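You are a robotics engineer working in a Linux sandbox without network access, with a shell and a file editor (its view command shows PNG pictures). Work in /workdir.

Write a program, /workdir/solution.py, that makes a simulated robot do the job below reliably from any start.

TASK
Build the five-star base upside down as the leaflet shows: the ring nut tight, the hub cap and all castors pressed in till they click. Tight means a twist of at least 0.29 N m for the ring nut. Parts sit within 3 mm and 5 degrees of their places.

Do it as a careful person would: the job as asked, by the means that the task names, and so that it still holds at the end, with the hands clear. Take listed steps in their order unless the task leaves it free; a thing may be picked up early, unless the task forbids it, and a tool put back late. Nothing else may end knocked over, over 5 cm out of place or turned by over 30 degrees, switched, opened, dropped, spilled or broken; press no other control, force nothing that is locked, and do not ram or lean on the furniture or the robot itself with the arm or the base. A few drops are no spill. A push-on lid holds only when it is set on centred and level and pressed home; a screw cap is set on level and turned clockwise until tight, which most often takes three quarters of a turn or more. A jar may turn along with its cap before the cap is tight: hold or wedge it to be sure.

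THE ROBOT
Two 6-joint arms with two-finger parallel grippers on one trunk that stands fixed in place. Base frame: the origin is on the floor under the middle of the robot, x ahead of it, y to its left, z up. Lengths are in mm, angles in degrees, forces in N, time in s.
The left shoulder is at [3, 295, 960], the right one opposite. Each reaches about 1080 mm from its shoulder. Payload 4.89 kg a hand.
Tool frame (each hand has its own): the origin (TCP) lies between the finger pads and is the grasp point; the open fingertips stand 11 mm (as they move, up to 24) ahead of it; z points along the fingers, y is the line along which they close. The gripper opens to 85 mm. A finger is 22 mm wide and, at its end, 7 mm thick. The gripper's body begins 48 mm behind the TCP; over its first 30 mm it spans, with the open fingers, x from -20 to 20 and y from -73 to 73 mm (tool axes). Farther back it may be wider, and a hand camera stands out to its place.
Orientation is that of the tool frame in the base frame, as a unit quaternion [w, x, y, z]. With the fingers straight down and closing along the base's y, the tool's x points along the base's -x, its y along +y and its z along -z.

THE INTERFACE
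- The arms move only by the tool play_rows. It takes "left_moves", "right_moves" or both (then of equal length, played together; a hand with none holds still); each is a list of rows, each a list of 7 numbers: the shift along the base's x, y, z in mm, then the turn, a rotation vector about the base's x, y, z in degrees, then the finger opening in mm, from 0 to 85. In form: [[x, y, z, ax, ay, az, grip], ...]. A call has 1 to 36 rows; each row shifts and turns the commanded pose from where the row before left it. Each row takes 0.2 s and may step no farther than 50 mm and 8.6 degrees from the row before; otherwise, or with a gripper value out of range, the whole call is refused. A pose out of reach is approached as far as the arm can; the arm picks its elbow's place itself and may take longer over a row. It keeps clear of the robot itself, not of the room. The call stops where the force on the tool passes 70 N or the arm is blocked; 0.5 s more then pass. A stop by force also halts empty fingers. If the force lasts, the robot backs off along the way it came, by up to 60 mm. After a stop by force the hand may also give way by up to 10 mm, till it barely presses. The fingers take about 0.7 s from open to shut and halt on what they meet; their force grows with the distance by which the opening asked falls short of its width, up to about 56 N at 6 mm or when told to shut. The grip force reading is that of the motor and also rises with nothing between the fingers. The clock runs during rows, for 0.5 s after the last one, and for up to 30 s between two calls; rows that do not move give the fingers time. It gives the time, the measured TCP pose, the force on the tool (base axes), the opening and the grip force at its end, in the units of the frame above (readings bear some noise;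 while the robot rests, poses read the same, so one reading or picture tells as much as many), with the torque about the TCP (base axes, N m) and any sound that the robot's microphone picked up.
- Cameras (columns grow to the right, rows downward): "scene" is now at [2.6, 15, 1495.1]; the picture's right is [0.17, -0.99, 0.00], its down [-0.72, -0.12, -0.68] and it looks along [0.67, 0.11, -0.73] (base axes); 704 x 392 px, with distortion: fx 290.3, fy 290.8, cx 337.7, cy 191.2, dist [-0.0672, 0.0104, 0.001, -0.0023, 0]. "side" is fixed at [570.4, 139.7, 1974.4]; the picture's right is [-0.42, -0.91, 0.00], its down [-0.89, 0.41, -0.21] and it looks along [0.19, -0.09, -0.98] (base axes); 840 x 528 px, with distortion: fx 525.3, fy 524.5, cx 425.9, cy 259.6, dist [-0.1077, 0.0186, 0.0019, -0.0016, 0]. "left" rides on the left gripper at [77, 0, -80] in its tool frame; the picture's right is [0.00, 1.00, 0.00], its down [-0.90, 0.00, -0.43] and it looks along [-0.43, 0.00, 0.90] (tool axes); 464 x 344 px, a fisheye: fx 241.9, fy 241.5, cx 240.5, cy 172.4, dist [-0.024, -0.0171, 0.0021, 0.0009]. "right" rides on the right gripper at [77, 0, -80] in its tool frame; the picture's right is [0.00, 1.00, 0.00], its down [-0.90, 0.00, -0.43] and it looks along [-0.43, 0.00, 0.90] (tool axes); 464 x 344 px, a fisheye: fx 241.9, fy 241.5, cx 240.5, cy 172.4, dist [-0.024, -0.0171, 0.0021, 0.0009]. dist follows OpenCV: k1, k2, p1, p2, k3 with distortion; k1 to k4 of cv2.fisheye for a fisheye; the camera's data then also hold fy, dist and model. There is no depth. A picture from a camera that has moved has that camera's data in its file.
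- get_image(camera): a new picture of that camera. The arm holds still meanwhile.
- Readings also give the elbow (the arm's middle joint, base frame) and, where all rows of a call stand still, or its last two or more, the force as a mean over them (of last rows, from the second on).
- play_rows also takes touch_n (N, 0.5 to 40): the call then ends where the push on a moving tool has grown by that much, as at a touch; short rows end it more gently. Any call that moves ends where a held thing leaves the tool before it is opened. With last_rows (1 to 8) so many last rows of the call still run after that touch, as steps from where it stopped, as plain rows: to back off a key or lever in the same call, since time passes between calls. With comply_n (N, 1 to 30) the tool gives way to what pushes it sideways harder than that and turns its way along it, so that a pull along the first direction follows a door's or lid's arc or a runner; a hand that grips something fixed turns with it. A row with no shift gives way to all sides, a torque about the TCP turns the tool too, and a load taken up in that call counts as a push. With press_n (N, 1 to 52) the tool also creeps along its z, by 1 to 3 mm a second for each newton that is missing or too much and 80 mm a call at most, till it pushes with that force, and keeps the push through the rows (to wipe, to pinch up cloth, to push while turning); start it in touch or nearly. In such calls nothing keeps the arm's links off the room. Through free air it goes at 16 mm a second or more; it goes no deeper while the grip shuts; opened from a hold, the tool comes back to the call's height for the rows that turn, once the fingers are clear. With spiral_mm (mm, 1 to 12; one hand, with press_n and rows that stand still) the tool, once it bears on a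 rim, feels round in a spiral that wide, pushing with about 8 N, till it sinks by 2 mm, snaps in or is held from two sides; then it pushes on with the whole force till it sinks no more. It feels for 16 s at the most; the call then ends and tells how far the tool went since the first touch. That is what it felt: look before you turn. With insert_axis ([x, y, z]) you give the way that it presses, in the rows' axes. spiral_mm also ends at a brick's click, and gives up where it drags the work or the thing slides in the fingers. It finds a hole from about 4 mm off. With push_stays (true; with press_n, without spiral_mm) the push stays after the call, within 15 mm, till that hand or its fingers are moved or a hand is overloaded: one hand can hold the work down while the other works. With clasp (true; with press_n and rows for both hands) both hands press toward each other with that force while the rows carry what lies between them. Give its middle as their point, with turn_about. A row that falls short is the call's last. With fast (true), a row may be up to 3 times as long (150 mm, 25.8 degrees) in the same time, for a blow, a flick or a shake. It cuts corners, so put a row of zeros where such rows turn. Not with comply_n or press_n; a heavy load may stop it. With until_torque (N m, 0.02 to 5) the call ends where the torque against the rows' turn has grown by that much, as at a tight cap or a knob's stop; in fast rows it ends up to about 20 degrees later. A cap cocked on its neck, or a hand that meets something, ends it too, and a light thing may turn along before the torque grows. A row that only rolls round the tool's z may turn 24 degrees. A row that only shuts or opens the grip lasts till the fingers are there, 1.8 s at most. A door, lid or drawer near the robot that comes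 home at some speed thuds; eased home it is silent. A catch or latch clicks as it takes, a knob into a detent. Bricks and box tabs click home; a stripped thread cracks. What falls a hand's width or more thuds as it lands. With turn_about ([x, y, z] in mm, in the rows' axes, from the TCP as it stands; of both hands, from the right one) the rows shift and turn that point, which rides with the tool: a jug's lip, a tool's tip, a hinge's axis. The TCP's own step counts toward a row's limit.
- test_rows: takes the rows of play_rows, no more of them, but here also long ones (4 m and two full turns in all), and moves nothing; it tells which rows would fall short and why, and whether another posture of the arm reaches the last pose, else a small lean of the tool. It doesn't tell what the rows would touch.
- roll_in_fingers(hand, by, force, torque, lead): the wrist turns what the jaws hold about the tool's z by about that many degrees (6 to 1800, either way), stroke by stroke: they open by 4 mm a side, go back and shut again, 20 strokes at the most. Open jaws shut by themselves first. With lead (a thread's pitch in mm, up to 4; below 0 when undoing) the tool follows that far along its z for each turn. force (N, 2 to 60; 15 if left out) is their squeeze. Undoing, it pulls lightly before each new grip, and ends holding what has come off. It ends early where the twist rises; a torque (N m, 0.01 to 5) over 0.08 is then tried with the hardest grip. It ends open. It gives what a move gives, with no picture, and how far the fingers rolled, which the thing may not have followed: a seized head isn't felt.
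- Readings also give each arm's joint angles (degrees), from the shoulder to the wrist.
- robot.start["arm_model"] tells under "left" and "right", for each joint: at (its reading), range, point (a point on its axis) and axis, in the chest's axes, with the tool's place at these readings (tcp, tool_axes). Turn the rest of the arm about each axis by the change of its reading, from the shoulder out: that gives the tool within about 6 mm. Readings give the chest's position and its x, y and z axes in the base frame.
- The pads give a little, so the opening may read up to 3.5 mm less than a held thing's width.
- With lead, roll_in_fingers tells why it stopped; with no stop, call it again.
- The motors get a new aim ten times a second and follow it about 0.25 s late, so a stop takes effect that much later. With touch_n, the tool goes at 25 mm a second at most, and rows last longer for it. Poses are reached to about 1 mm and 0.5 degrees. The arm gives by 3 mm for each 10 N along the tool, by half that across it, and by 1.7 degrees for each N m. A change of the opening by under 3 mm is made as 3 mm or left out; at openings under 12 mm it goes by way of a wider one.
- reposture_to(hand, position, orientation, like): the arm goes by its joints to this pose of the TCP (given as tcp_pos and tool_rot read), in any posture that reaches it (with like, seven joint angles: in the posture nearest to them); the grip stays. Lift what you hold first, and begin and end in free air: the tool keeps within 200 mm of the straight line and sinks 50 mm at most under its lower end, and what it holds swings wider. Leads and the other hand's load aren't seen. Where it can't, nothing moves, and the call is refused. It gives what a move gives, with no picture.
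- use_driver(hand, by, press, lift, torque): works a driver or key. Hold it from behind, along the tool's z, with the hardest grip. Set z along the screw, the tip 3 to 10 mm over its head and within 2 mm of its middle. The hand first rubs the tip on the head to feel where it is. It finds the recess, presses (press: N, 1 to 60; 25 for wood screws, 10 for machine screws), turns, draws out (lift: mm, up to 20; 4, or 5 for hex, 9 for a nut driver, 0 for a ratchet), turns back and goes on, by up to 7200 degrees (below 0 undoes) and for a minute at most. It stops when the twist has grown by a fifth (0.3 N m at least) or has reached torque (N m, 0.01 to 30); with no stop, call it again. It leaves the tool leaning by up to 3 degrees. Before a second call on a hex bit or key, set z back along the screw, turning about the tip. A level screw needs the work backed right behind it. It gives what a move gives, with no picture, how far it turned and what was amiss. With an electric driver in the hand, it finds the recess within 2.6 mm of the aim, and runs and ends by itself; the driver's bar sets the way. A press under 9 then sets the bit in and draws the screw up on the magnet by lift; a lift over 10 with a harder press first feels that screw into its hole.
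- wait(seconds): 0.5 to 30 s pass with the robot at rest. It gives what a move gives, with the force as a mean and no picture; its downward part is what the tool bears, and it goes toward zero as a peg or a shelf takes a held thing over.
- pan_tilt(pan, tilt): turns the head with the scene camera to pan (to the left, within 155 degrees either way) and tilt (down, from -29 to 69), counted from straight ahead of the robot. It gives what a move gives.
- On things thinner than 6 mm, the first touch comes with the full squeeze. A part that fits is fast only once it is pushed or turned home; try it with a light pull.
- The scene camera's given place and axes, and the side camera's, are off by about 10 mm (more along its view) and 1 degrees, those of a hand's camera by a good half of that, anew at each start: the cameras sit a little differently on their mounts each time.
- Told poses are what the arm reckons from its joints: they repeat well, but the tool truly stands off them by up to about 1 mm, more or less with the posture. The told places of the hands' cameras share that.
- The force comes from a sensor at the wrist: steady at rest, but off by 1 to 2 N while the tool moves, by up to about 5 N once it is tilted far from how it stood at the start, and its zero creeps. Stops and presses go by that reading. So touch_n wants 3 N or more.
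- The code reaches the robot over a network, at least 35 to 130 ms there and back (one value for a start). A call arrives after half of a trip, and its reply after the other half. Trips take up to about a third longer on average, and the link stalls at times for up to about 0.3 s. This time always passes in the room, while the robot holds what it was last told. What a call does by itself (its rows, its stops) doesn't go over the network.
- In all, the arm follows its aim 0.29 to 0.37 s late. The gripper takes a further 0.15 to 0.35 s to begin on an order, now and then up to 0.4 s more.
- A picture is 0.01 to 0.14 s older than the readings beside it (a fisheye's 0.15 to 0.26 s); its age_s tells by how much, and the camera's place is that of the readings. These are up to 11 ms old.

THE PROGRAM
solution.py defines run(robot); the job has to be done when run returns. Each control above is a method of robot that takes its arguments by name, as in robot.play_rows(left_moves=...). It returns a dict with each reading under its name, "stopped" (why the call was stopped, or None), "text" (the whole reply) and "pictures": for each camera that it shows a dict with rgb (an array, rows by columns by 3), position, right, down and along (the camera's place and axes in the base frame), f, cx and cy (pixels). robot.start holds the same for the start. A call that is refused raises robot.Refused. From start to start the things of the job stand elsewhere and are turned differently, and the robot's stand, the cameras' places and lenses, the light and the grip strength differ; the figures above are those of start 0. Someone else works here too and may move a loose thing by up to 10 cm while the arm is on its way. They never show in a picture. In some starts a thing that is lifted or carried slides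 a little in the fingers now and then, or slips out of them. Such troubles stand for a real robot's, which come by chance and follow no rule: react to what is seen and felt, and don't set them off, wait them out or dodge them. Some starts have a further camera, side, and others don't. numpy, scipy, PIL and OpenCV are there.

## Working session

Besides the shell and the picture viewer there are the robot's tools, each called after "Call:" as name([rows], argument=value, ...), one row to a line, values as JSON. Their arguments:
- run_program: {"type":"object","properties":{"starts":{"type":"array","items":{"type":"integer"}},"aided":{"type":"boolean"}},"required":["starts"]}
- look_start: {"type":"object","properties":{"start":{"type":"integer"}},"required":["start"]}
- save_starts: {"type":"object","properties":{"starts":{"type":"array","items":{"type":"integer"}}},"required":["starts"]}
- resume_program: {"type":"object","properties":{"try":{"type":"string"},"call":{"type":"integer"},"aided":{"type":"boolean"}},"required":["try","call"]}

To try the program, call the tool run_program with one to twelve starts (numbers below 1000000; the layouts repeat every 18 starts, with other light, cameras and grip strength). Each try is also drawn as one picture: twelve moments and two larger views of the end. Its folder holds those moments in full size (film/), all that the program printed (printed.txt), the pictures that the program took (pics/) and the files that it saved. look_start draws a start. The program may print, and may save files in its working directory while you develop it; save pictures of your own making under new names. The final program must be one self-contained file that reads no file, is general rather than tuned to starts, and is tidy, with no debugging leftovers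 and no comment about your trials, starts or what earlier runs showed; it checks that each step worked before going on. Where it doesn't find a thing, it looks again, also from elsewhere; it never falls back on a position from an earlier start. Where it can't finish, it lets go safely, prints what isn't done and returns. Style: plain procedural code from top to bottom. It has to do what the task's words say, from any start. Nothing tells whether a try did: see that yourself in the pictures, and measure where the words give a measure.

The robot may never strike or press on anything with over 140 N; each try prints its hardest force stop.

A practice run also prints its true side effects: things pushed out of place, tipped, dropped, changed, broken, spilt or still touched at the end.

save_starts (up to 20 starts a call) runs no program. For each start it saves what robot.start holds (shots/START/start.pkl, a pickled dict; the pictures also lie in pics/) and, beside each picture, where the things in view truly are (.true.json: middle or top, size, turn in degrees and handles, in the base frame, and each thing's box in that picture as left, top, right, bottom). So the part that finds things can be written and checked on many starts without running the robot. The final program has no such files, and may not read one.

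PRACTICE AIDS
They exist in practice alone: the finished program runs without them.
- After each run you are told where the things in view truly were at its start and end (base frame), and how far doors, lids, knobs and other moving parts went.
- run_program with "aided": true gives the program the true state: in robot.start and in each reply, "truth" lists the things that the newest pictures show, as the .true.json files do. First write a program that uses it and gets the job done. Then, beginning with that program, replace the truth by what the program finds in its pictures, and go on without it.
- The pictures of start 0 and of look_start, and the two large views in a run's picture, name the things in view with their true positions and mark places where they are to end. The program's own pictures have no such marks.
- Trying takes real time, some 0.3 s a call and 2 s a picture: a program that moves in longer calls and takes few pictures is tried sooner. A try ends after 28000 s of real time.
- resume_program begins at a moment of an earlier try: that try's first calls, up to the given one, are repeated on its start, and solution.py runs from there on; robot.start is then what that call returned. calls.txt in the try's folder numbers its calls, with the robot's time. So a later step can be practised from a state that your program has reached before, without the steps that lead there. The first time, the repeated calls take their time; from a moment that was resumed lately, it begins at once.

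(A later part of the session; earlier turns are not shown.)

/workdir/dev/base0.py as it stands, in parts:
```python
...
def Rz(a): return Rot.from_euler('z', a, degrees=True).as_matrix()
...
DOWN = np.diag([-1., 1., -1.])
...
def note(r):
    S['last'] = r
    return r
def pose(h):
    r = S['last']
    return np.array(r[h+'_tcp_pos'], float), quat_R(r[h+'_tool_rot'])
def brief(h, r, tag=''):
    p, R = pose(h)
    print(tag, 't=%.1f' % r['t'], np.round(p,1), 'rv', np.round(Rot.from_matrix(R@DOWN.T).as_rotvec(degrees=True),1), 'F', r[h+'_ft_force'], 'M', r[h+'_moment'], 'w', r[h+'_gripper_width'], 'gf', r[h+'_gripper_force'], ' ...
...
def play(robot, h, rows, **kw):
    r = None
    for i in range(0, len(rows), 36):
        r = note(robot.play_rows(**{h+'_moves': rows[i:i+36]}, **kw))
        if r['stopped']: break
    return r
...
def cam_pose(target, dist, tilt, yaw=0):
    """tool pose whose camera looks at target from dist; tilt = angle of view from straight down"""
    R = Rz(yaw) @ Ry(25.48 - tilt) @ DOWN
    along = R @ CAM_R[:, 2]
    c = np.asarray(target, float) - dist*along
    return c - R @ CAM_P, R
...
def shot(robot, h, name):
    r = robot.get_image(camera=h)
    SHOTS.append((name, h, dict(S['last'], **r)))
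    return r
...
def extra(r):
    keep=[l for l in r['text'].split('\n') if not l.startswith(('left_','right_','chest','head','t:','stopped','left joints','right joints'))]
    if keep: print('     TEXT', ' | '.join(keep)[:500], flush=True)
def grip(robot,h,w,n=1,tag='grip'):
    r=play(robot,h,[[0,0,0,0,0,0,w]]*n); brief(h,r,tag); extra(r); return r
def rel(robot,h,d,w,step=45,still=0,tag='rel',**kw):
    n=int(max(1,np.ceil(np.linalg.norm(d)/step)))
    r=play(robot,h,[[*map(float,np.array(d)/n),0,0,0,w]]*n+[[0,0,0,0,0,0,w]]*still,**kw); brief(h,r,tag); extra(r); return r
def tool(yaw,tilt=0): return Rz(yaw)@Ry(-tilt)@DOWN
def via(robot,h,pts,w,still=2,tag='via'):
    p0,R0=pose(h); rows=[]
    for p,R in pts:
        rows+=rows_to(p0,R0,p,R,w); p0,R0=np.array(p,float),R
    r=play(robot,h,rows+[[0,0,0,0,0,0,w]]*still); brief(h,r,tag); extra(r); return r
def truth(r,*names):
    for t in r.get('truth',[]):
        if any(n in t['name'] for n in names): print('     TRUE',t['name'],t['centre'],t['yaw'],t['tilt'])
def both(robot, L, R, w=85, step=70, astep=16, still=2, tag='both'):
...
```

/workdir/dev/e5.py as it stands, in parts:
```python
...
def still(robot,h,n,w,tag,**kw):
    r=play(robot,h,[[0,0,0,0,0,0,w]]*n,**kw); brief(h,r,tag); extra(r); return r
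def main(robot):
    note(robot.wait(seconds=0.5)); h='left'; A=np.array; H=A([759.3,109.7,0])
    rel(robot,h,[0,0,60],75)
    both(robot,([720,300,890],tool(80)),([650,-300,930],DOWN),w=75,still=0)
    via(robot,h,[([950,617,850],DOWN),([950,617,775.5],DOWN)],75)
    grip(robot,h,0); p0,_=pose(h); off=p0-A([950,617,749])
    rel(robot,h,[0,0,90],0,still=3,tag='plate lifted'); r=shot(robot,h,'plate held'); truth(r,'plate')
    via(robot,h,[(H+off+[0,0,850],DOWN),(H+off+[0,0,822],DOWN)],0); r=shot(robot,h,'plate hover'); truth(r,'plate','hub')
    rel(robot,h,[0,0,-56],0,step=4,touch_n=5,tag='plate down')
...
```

```bash
cd /workdir; sed -e 's/left joints allow a turn about the tool.s z of: \[[^]]*\]//; s/right joints allow a turn about the tool.s z of: \[[^]]*\]//' runs/008_start0/log.txt | grep -v '^ *TEXT *$' | cut -c1-330; python3 dev/show.py 008 6 0.66
```

```text
rel t=154.2 [671.3 148.7 888.7] rv [  0.5  -0.5 157.4] F [-1.0, 0.6, -0.1] M [-0.09, -0.12, 0.01] w 75.2 gf 0.0 stop None
both left err 0.2 0.5 t=155.8 [720.1 300.2 890. ] rv [-0.2  0.5 80. ] F [-1.3, 0.6, 0.3] M [-0.07, -0.16, 0.03] w 75.2 gf 0.2 stop None
both right err 0.4 0.6 t=155.8 [ 649.8 -300.2  930.3] rv [ 0.3 -0.5 -0.2] F [0.4, 0.7, 0.2] M [-0.08, 0.06, 0.02] w 75.2 gf 0.1 stop None
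via t=159.5 [949.7 616.8 776.6] rv [-0.3 -0.3  0.1] F [-0.9, 0.9, -0.1] M [-0.14, -0.12, 0.03] w 75.2 gf 0.2 stop None
grip t=161.7 [949.6 616.9 776.9] rv [-0.2 -0.3  0.2] F [-1.0, 0.7, 0.2] M [-0.19, -0.15, 0.01] w 50.0 gf 55.4 stop None
plate lifted t=163.4 [949.8 616.8 866.4] rv [-0.3 -0.3  0.2] F [-0.4, 0.3, -2.9] M [-0.03, -0.05, 0.02] w 50.0 gf 54.9 stop None
     TRUE clamp plate [950.0, 616.0, 847.0] -90.0 0
via t=167.3 [758.6 109.5 849.8] rv [ 0.3  0.1 -0.3] F [-0.9, 0.3, -2.9] M [-0.05, -0.11, 0.02] w 50.0 gf 54.8 stop None
     TRUE star base hub [759.0, 110.0, 777.0] -77.0 0
     TRUE clamp plate [758.0, 109.0, 831.0] -90.0 1
plate down t=168.8 [758.9 109.5 841.2] rv [ 0.3  0.1 -0.3] F [-0.4, 0.6, -3.2] M [-0.09, -0.06, 0.05] w 50.0 gf 55.2 stop stopped in row 4 (left hand): the force on the tool changed by as much as was asked; the commanded pose now lies on the row's line, as far along as the tool got
spiral t=173.7 [758.9 110.3 797.5] rv [-0.3  0.1 -0.3] F [-1.5, 0.7, -1.2] M [-0.12, -0.19, 0.01] w 50.0 gf 54.9 stop stopped in row 3 (left hand): it sank and bears again, or is held from two sides; the commanded pose is now the measured one
     TEXT the left tool went since the first touch: [0.1, 0.8, -19.8]
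grip t=175.0 [759.  110.3 797.5] rv [-0.3  0.1 -0.3] F [-1.1, 0.2, 0.4] M [-0.03, -0.15, 0.02] w 75.2 gf 0.0 stop None
rel t=176.2 [759.3 110.3 867. ] rv [-0.3  0.2 -0.3] F [-0.6, -0.2, -0.4] M [0.03, -0.07, 0.01] w 75.2 gf 0.1 stop None
     TRUE star base hub [758.0, 110.0, 777.0] -77.0 0
     TRUE clamp plate [758.0, 110.0, 779.0] -91.0 0
via t=179.1 [945.9 330.9 762.9] rv [0.2 0.  0.1] F [-0.7, 0.4, 0.4] M [-0.06, -0.07, 0.02] w 78.5 gf 0.0 stop None
grip t=181.4 [945.9 330.8 763.1] rv [0.2 0.  0.1] F [-0.7, 0.5, 0.4] M [-0.07, -0.07, 0.02] w 55.7 gf 55.0 stop None
nut lifted t=183.2 [946.2 330.5 863.2] rv [0.2 0.  0.1] F [-0.6, 0.5, -0.3] M [-0.08, -0.07, 0.02] w 55.7 gf 54.6 stop None
via t=185.9 [758.5 110.3 844. ] rv [ 0.  -0.2 -0.5] F [-1.1, 0.2, -0.3] M [-0.02, -0.14, 0.03] w 55.7 gf 54.8 stop None
nut down t=188.9 [758.5 110.1 817. ] rv [ 0.  -0.2 -0.5] F [-1.8, 0.5, 1.1] M [-0.11, -0.24, 0.02] w 55.3 gf 54.0 stop stopped in row 12 (left hand): the force on the tool changed by as much as was asked; the commanded pose now lies on the row's line, as far along as the tool got
turn t=190.3 [758.9 110.6 816.6] rv [ -0.1  -0.1 -72. ] F [-1.8, 1.1, 4.7] M [-0.09, -0.12, 0.06] w 55.3 gf 54.5 stop None
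turn t=191.7 [759.7 110.2 815.9] rv [  -0.    -0.2 -144.3] F [1.4, 0.6, 6.7] M [-0.05, -0.07, 0.07] w 55.3 gf 54.2 stop None
roll t=244.5 [759.  110.  813.2] rv [   0.2   -0.  -144. ] F [-0.3, 0.1, 0.3] M [-0.03, -0.04, 0.02] w 68.8 gf 0.0 stop None
     TEXT fingers rolled: 720.0 | strokes: 5
     TRUE star base hub [758.0, 109.0, 777.0] -77.0 0
roll t=280.1 [759.2 109.8 813. ] rv [  0.2   0.3 -24.4] F [-0.5, 0.2, 0.5] M [-0.06, -0.06, 0.01] w 69.2 gf 0.1 stop the twist at the wrist rose to the torque asked for
     TEXT fingers rolled: 228.0 | strokes: 4
     TRUE star base hub [758.0, 109.0, 777.0] -87.0 0
rel t=281.4 [758.9 109.9 883.6] rv [  0.2   0.2 -24.4] F [-0.9, 0.4, -0.2] M [-0.07, -0.13, 0.01] w 80.0 gf 0.1 stop None
via t=284.7 [922.  453.  782.7] rv [  0.   -0.2 -56.1] F [-0.5, 0.5, 0.6] M [-0.07, -0.06, 0.01] w 55.3 gf 0.0 stop None
grip t=286.8 [922.  453.  782.6] rv [  0.   -0.2 -56.1] F [-0.4, 0.4, 0.7] M [-0.05, -0.03, 0.01] w 37.6 gf 55.1 stop None
cap lifted t=288.4 [922.  453.  873.2] rv [  0.   -0.2 -56.1] F [-1.2, 0.3, -0.5] M [-0.03, -0.16, 0.01] w 37.6 gf 55.0 stop None
via t=291.5 [758.9 110.  856.2] rv [  0.1   0.  -56.1] F [-1.4, 0.0, 0.2] M [0.0, -0.18, 0.02] w 37.6 gf 55.2 stop None
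cap down t=293.8 [758.9 110.4 838. ] rv [  0.1   0.  -56.1] F [-1.0, 0.0, 1.5] M [-0.03, -0.14, 0.02] w 37.6 gf 54.7 stop stopped in row 8 (left hand): the force on the tool changed by as much as was asked; the commanded pose now lies on the row's line, as far along as the tool got
cap press 12 t=295.4 [759.4 110.  837.9] rv [  0.2  -0.1 -56.1] F [-2.2, 0.4, 12.0] M [-0.03, -0.13, 0.02] w 37.6 gf 54.6 stop None
cap press 25 t=297.1 [758.9 109.9 836.7] rv [  0.2  -0.1 -56.1] F [-8.0, 2.2, 23.5] M [0.07, -0.08, 0.03] w 37.6 gf 54.6 stop None
     TEXT heard: snap
cap press 40 t=298.7 [758.9 109.8 836.6] rv [  0.2  -0.2 -56.1] F [-11.8, 3.9, 39.8] M [0.07, 0.05, 0.03] w 37.6 gf 54.3 stop None
cap press 50 t=300.4 [759.  109.8 836.6] rv [  0.1  -0.4 -56.1] F [-13.6, 2.3, 49.3] M [0.09, 0.13, 0.03] w 37.6 gf 54.8 stop None
grip t=302.7 [759.  109.9 836.7] rv [  0.1  -0.4 -56.1] F [-1.3, 0.0, 0.3] M [-0.02, -0.17, 0.02] w 60.0 gf 0.1 stop None
rel t=303.9 [759.1 109.8 881.7] rv [  0.4   0.5 -55.9] F [-1.3, 0.0, 0.2] M [-0.01, -0.17, 0.0] w 60.0 gf 0.0 stop None
both left err 0.8 0.4 t=306.5 [700.6 399.5 930.1] rv [ 0.2 -0.3  0.1] F [-1.0, 0.2, 0.1] M [-0.03, -0.13, 0.01] w 85.1 gf 0.2 stop None
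go err 0.4 0.2 t=308.7 [627.5 -61.1 822.5] rv [-0.1 10.6 -0.1] F [0.5, -0.9, 0.7] M [0.15, 0.04, -0.01] w 45.2 gf 0.0 stop None
via t=311.4 [ 608.5 -295.5  785.3] rv [0.1 0.  0.2] F [0.5, -0.3, 0.3] M [0.03, 0.07, 0.0] w 45.2 gf 0.1 stop None
grip t=312.9 [ 608.4 -295.4  785.4] rv [0.1 0.  0.2] F [0.1, -0.3, 0.6] M [0.05, 0.01, 0.01] w 22.4 gf 55.7 stop None
bush lifted t=314.5 [ 608.6 -295.4  845.1] rv [0.1 0.  0.2] F [0.2, 0.0, -0.1] M [0.02, 0.04, 0.01] w 22.0 gf 56.1 stop None
via t=317.0 [605.5 -61.4 822.9] rv [-0.2  0.1 -0.2] F [0.1, 0.0, 0.2] M [0.02, 0.02, 0.01] w 22.0 gf 55.5 stop None
     TRUE castor bush [663.0, -198.0, 762.0] 6.0 0
     TRUE castor bush [690.0, -310.0, 762.0] -124.0 0
     TRUE castor bush [605.0, -61.0, 791.0] 113.0 1
     TRUE castor bush [730.0, -465.0, 762.0] 151.0 0
     TRUE castor bush [713.0, -355.0, 762.0] -17.0 0
bush down t=319.7 [605.4 -61.3 793. ] rv [-0.2  0.1 -0.2] F [0.4, -0.1, 0.7] M [0.02, 0.06, 0.03] w 22.0 gf 55.7 stop None
bush press 12 t=321.4 [605.3 -61.3 785.2] rv [-0.2  0.1 -0.2] F [-2.7, -1.4, 12.4] M [-0.05, 0.15, 0.04] w 22.0 gf 55.3 stop None
bush press 25 t=323.0 [605.6 -61.3 785.2] rv [ 0.   0.  -0.1] F [-6.0, -3.4, 25.9] M [-0.07, 0.28, 0.05] w 22.0 gf 55.9 stop None
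grip t=325.4 [606.1 -61.6 785.4] rv [-0.1  0.  -0.2] F [1.5, -1.9, 1.5] M [-0.01, 0.05, -0.02] w 44.8 gf 0.1 stop None
rel t=326.7 [605.6 -61.3 844.9] rv [-0.1  0.  -0.2] F [0.1, -0.1, 0.1] M [0.01, 0.01, -0.01] w 45.2 gf 0.0 stop None
     TRUE castor bush [663.0, -198.0, 762.0] 6.0 0
     TRUE castor bush [690.0, -310.0, 762.0] -124.0 0
     TRUE castor bush [605.0, -61.0, 753.0] 113.0 0
     TRUE castor bush [730.0, -465.0, 762.0] 151.0 0
     TRUE castor bush [713.0, -355.0, 762.0] -17.0 0
via t=331.8 [ 896.1 -429.4  775.8] rv [  -0.3   -0.  -126.8] F [0.7, 0.5, 0.2] M [-0.06, 0.09, 0.01] w 75.2 gf 0.1 stop None
grip t=333.8 [ 896.  -429.3  776.2] rv [  -0.3   -0.  -126.8] F [0.2, 0.8, 0.9] M [-0.06, 0.04, 0.02] w 54.3 gf 54.3 stop None
stem tip in tool [-57.28171775  20.31805047   5.66848426]
castor lifted t=335.7 [ 895.9 -429.2  906. ] rv [-0.000e+00 -1.000e-01 -1.268e+02] F [0.4, 0.1, -1.2] M [0.0, 0.05, 0.0] w 54.3 gf 54.7 stop None
     TRUE castor bush [663.0, -198.0, 762.0] 6.0 0
     TRUE castor bush [690.0, -310.0, 762.0] -124.0 0
     TRUE castor bush [605.0, -61.0, 753.0] 113.0 0
     TRUE castor bush [730.0, -465.0, 762.0] 151.0 0
     TRUE castor bush [713.0, -355.0, 762.0] -17.0 0
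     TRUE soft tread castor [776.0, -201.0, 789.0] 4.0 5
     TRUE soft tread castor [793.0, -313.0, 789.0] -146.0 6
     TRUE soft tread castor [886.0, -443.0, 900.0] 143.0 90
     TRUE soft tread castor [895.0, -152.0, 765.0] -50.0 78
[[-0.   -0.57  0.82]
 [-0.    0.82  0.57]
 [-1.    0.   -0.  ]]
via t=344.0 [615.2 -81.3 782.7] rv [ 27.3 -86.4  27.8] F [2.9, 5.6, 1.9] M [-0.32, 0.37, -0.4] w 54.3 gf 55.2 stop None
     TRUE castor bush [663.0, -198.0, 762.0] 6.0 0
     TRUE castor bush [690.0, -310.0, 762.0] -124.0 0
     TRUE castor bush [604.0, -57.0, 753.0] 113.0 0
     TRUE castor bush [730.0, -465.0, 762.0] 151.0 0
     TRUE castor bush [713.0, -355.0, 762.0] -17.0 0
     TRUE soft tread castor [776.0, -201.0, 789.0] 4.0 5
     TRUE soft tread castor [793.0, -313.0, 789.0] -146.0 6
     TRUE soft tread castor [620.0, -78.0, 799.0] -55.0 179
     TRUE soft tread castor [895.0, -152.0, 765.0] -50.0 78
both left err 0.9 0.3 t=346.5 [591.5  11.6 884.6] rv [-20.6 -24.5 -78.4] F [-0.9, 1.0, 1.6] M [-0.01, -0.07, 0.09] w 85.1 gf 0.0 stop None
castor down t=347.9 [615.6 -81.3 778. ] rv [ 27.3 -86.4  27.7] F [2.9, 5.5, 3.0] M [-0.23, 0.32, -0.34] w 54.3 gf 55.0 stop stopped in row 4 (right hand): the force on the tool changed by as much as was asked; the commanded pose now lies on the row's line, as far along as the tool got
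spiral t=365.2 [615.8 -80.3 777.6] rv [ 27.  -86.5  26.9] F [0.4, 3.9, 11.2] M [0.0, 0.43, -0.29] w 54.3 gf 55.5 stop None
     TEXT right hand out of reach, approached as far as the arm can: row 3 (row 3: joint 4 at its end (1 is at the shoulder); short by 0.0 mm and 0.0 degrees) | the right tool went since the first touch: [-0.1, 0.5, -0.1]
castor press 12 t=366.9 [616.4 -80.5 777.6] rv [ 27.8 -86.5  27.6] F [1.4, 5.1, 11.7] M [-0.01, 0.43, -0.37] w 54.3 gf 54.6 stop None
castor press 25 t=368.6 [616.3 -80.6 777.2] rv [ 28.4 -86.8  27.2] F [0.6, 1.5, 23.9] M [0.3, 0.54, -0.28] w 54.3 gf 54.9 stop None
castor press 40 t=370.3 [616.4 -80.8 776.9] rv [ 28.8 -86.9  26.8] F [-1.5, 0.2, 38.3] M [0.65, 0.76, -0.09] w 54.3 gf 55.4 stop None
castor press 50 t=372.0 [616.5 -80.9 776.7] rv [ 29.4 -87.   26.5] F [-0.8, 0.4, 48.1] M [0.86, 0.93, -0.06] w 54.3 gf 55.5 stop None
grip t=374.9 [617.1 -80.9 776.8] rv [ 29.7 -86.8  26.3] F [2.9, 5.8, 1.9] M [-0.23, 0.24, -0.41] w 74.9 gf 0.1 stop None
rel t=375.7 [615.2 -82.1 778.3] rv [ 27.3 -86.1  27.8] F [3.3, 5.5, 2.0] M [-0.23, 0.27, -0.35] w 74.9 gf 0.0 stop None
     TEXT right hand out of reach, approached as far as the arm can: row 1 (row 1: joint 4 at its end (1 is at the shoulder); short by 27.0 mm and 0.0 degrees)
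     TRUE star base hub [759.0, 110.0, 777.0] -88.0 0
     TRUE castor bush [663.0, -198.0, 762.0] 6.0 0
     TRUE castor bush [690.0, -310.0, 762.0] -124.0 0
     TRUE castor bush [602.0, -52.0, 753.0] 112.0 0
     TRUE castor bush [730.0, -465.0, 762.0] 151.0 0
     TRUE castor bush [713.0, -355.0, 762.0] -17.0 0
     TRUE soft tread castor [776.0, -201.0, 789.0] 4.0 5
     TRUE soft tread castor [793.0, -313.0, 789.0] -146.0 6
     TRUE soft tread castor [630.0, -90.0, 779.0] -56.0 139
     TRUE soft tread castor [895.0, -152.0, 765.0] -50.0 78
```

View /workdir/tmp/v.png

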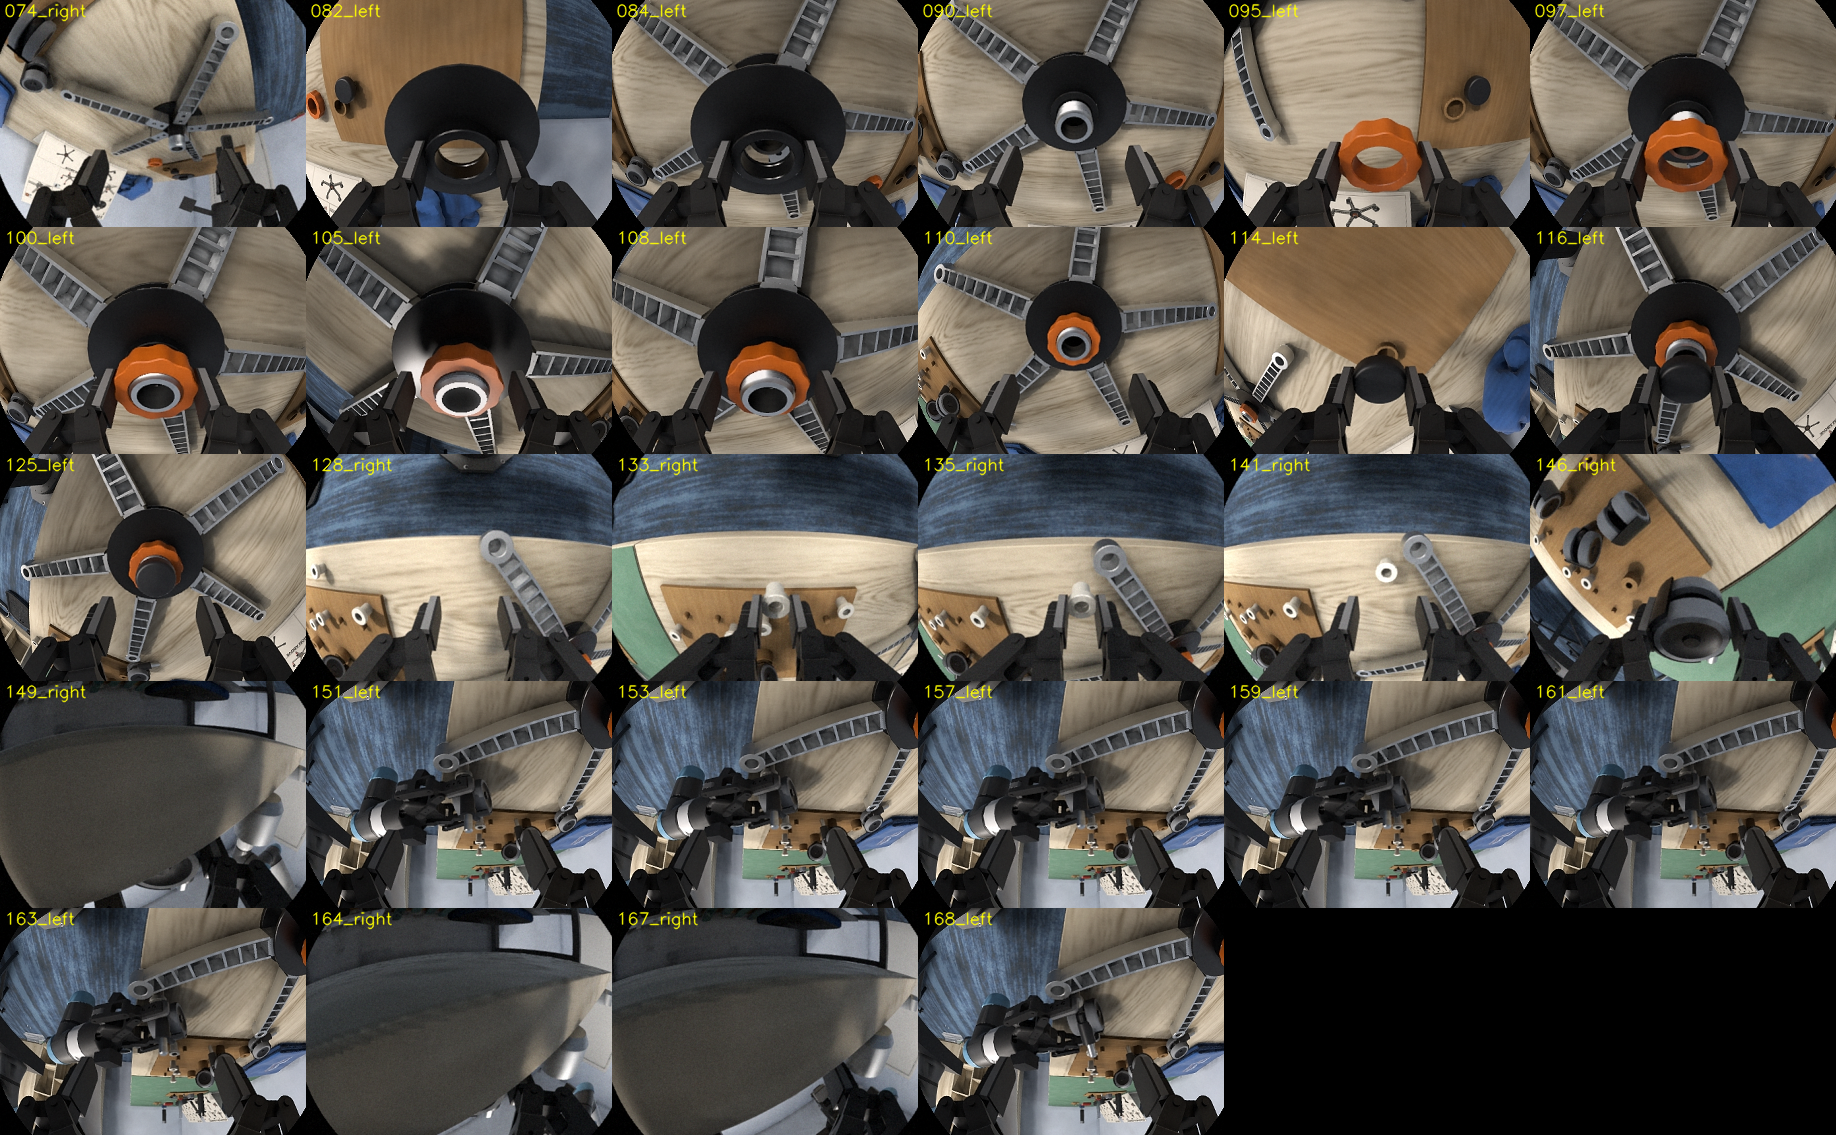

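```bash
cd /workdir; python3 - <<'E'
s=open('dev/e5.py').read()
head=s[:s.index('def main')]
open('dev/head.py','w').write(head)
E
cat > dev/e6.py <<'E'
def main(robot):
    note(robot.wait(seconds=0.5)); h='left'; A=np.array; H=A([759.3,109.7,0])
    rel(robot,h,[0,0,60],75)
    both(robot,([720,400,900],tool(80)),([650,-300,930],DOWN),w=75,still=0)
    h='right'; T=H+230*A([np.cos(np.radians(-132)),np.sin(np.radians(-132)),0])
    for yaw,tl in ((0,15),(60,40),(-60,40)):
        p,R=cam_pose([T[0],T[1],770],160,tl,yaw); both(robot,None,(p,R),w=45); shot(robot,h,'socket')
    via(robot,h,[([608,-295,850],DOWN),([608,-295,785],DOWN)],45)
    grip(robot,h,0); p0,_=pose(h); off=A([p0[0]-608,0,p0[2]-760])
    rel(robot,h,[0,0,60],0,still=0,tag='bush lifted')
    via(robot,h,[(T+off+[0,0,820],DOWN),(T+off+[0,0,798],DOWN)],0); r=shot(robot,h,'bush hover')
    rel(robot,h,[0,0,-30],0,step=3,touch_n=5,tag='bush down')
    if pose(h)[0][2]>off[2]+786: still(robot,h,3,0,'spiral',press_n=10,spiral_mm=4)
    for f in (12,25): r=still(robot,h,5,0,'bush press %d'%f,press_n=f)
    T[:2]=pose(h)[0][:2]-off[:2]
    grip(robot,h,45); rel(robot,h,[0,0,70],45,still=1); r=shot(robot,h,'bush on'); truth(r,'bush')
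    # castor
    C=A([896.3,-429.8,770.7]); R=tool(53)
    via(robot,h,[([750,-300,900],tool(20)),(C+[0,0,110],R),(C+[0,0,19],R)],75)
    grip(robot,h,0); p0,R0=pose(h); dz=p0[2]-C[2]
    rel(robot,h,[0,0,110],0,still=2,tag='castor lifted'); r=shot(robot,h,'castor held')
    C=A([735,-70,761.7]); R=tool(160)
    via(robot,h,[(C+[0,0,140],R),(C+[0,0,dz+6],R)],0,still=0)
    rel(robot,h,[0,0,-12],0,step=3,touch_n=4,tag='stage'); grip(robot,h,75); rel(robot,h,[0,0,60],75,still=2); r=shot(robot,h,'staged'); truth(r,'soft')
    R=tool(160,-45); s=Rz(-20)@A([1.,0,0]); l=Rz(70)@A([1.,0,0]); z=R[:,2]
    via(robot,h,[(C-70*z,R)],75); shot(robot,h,'staged'); via(robot,h,[(C-5*z,R)],75)
    grip(robot,h,0); p0,R0=pose(h); tipT=R0.T@(C+20*l+57*s-p0); print('stem tip in tool',tipT)
    rel(robot,h,[0,0,110],0,still=3,tag='castor lifted'); r=shot(robot,h,'castor held'); truth(r,'soft')
    R=tool(40,45)
    pts=[([680,-70,890],tool(100)),(T+[0,0,830]-R@tipT,R),(T+[0,0,787]-R@tipT,R)]
    via(robot,h,pts,0); r=shot(robot,h,'castor hover'); truth(r,'soft')
    p,Rl=cam_pose([T[0],T[1],790],240,55,-100); both(robot,(p,Rl),None); shot(robot,'left','castor hover')
    rel(robot,h,[0,0,-36],0,step=3,touch_n=5,tag='castor down'); shot(robot,'left','castor down'); shot(robot,h,'castor down')
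    print('tip',pose(h)[0]+R@tipT)
    if (pose(h)[0]+R@tipT)[2]>773: still(robot,h,3,0,'spiral',press_n=10,spiral_mm=4,insert_axis=[0,0,-1])
    for f in (12,25,40,50):
        r=still(robot,h,6,0,'castor press %d'%f,press_n=f,insert_axis=[0,0,-1]); print('tip',pose(h)[0]+R@tipT)
        if 'heard' in r['text']: break
    r=shot(robot,h,'castor in'); truth(r,'soft','hub'); shot(robot,'left','castor in')
    d=pose(h)[1]@tipT
    r=play(robot,h,[[0,0,0,0,0,2,0]]*6+[[0,0,0,0,0,0,0]]*2,turn_about=list(map(float,d))); brief(h,r,'swivel'); extra(r)
    r=shot(robot,h,'castor swivel'); truth(r,'soft','leg','bush')
    rel(robot,h,[0,0,1.5],0,still=3,tag='pull'); rel(robot,h,[0,0,-1.5],0,still=1,tag='pull')
    grip(robot,h,75); rel(robot,h,-70*R[:,2],75,still=1); r=shot(robot,h,'castor on'); truth(r,'soft','hub'); shot(robot,'left','castor on')
    both(robot,([720,400,900],DOWN),([600,-300,930],DOWN),w=75,still=0)
    h='left'
    via(robot,h,[([950,617,850],DOWN),([950,617,775.5],DOWN)],75)
    grip(robot,h,0); p0,_=pose(h); off=p0-A([950,617,749])
    via(robot,h,[(p0+[0,0,90],DOWN),(H+off+[0,0,850],DOWN),(H+off+[0,0,822],DOWN)],0)
    still(robot,h,3,0,'spiral',press_n=10,spiral_mm=4)
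    if pose(h)[0][2]>off[2]+774: rel(robot,h,[0,0,-50],0,step=4,touch_n=8,tag='plate down 2')
    H[:2]=(pose(h)[0]-off)[:2]
    grip(robot,h,75); rel(robot,h,[0,0,70],75)
    via(robot,h,[([946.3,331,850],DOWN),([946.3,331,762.5],DOWN)],78)
    grip(robot,h,0); p0,_=pose(h); off=p0-A([946.3,331,740]); off[1]=0
    via(robot,h,[(p0+[0,0,100],DOWN),(H+off+[0,0,850],tool(0)),(H+off+[0,0,822],tool(0))],0)
    rel(robot,h,[0,0,-36],0,step=3,touch_n=5,tag='nut down')
    if pose(h)[0][2]>off[2]+806: still(robot,h,3,0,'spiral',press_n=10,spiral_mm=4)
    n=6
    for k in range(6):
        r=play(robot,h,[[0,0,0,0,0,-24,0]]*n,press_n=6,until_torque=0.25); brief(h,r,'turn'); extra(r)
        if r['stopped']: break
        n=12
        r=play(robot,h,[[0,0,0,0,0,0,72]]+[[0,0,0,0,0,24,72]]*n+[[0,0,0,0,0,0,72]]+[[0,0,0,0,0,0,0]]); brief(h,r,'back'); extra(r)
    r=shot(robot,h,'nut'); truth(r,'hub')
    still(robot,h,3,0,'rest')
    for k in range(4):
        r=play(robot,h,[[0,0,0,0,0,-1,0]]*4+[[0,0,0,0,0,0,0]]*2); brief(h,r,'slow'); extra(r)
    r=shot(robot,h,'nut'); truth(r,'hub')
    hub=[t for t in r['truth'] if 'hub' in t['name']][0]; a=hub['yaw']+90-72
    R=tool(a+180); q=A(hub['centre'])*[1,1,0]+Rz(a)@A([180.,0,0])
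    via(robot,'right',[(q+[0,0,900],tool(a)),(q+[0,0,775],tool(a))],55); grip(robot,'right',0)
    r=play(robot,h,[[0,0,0,0,0,0,72]]+[[0,0,0,0,0,24,72]]*3+[[0,0,0,0,0,0,72]]+[[0,0,0,0,0,0,0]]); brief(h,r,'back'); extra(r)
    for k in range(14):
        r=play(robot,h,[[0,0,0,0,0,-2,0]]*3+[[0,0,0,0,0,0,0]]*2); brief(h,r,'hard'); extra(r)
    grip(robot,h,75); rel(robot,h,[0,0,70],75); r=shot(robot,h,'nut'); truth(r,'hub'); grip(robot,'right',60)
E
cat dev/base0.py dev/head.py dev/e6.py > solution.py; python3 -c "import solution"
cat > dev/lg.sh <<'E'
sed -e 's/left joints allow a turn about the tool.s z of: \[[^]]*\]//; s/right joints allow a turn about the tool.s z of: \[[^]]*\]//' $1 | grep -v '^ *TEXT *$' | cut -c1-${2:-260}
E
```

```text
(no output)
```

Call:
resume_program(try="006_start0", call=56, aided=true)

```text
start 0: the program ran to its end; ended at 397 s after 110 calls; force stops 0; side effects: none; picture: runs/009_start0/film.png
truly, at the start (base frame, mm): star base hub middle [852.0, 80.0, 777.0], turned -78.0 degrees; star base leg middle [739.0, 659.0, 764.0], turned 0.0 degrees; castor bush middle [663.0, -198.0, 762.0], turned 6.0 degrees; star base leg middle [739.0, 597.0, 764.0], turned 0.0 degrees; castor bush middle [690.0, -310.0, 762.0], turned -124.0 degrees; star base leg middle [739.0, 535.0, 764.0], turned 0.0 degrees; castor bush middle [608.0, -295.0, 753.0], turned 108.0 degrees; star base leg middle [739.0, 473.0, 764.0], turned 0.0 degrees; castor bush middle [730.0, -465.0, 762.0], turned 151.0 degrees; star base leg middle [739.0, 411.0, 764.0], turned 0.0 degrees; castor bush middle [713.0, -355.0, 762.0], turned -17.0 degrees; clamp plate middle [950.0, 617.0, 758.0], turned -90.0 degrees; soft tread castor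 middle [776.0, -201.0, 789.0], turned 4.0 degrees; soft tread castor middle [793.0, -313.0, 789.0], turned -146.0 degrees; soft tread castor middle [887.0, -443.0, 771.0], turned 143.0 degrees; soft tread castor middle [895.0, -152.0, 765.0], turned -50.0 degrees
truly, at the end (base frame, mm): star base hub middle [697.0, 80.0, 777.0], turned -81.0 degrees; star base leg middle [579.0, 146.0, 755.0], turned 150.0 degrees; castor bush middle [663.0, -198.0, 762.0], turned 6.0 degrees; star base leg middle [602.0, -14.0, 755.0], turned -135.0 degrees; star base leg middle [829.0, 105.0, 755.0], turned 11.0 degrees; star base leg middle [757.0, -39.0, 755.0], turned -63.0 degrees; castor bush middle [730.0, -465.0, 762.0], turned 151.0 degrees; star base leg middle [717.0, 213.0, 755.0], turned 81.0 degrees; castor bush middle [713.0, -355.0, 762.0], turned -17.0 degrees; clamp plate middle [729.0, 10.0, 779.0], turned -176.0 degrees; soft tread castor middle [776.0, -201.0, 789.0], turned 4.0 degrees; soft tread castor middle [793.0, -313.0, 789.0], turned -146.0 degrees; soft tread castor middle [523.0, -65.0, 796.0], turned 126.0 degrees; soft tread castor middle [895.0, -152.0, 765.0], turned -50.0 degrees; soft tread castor middle [869.0, -329.0, 793.0], turned -90.0 degrees; ring nut middle [900.0, 13.0, 749.0], turned 164.0 degrees
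```

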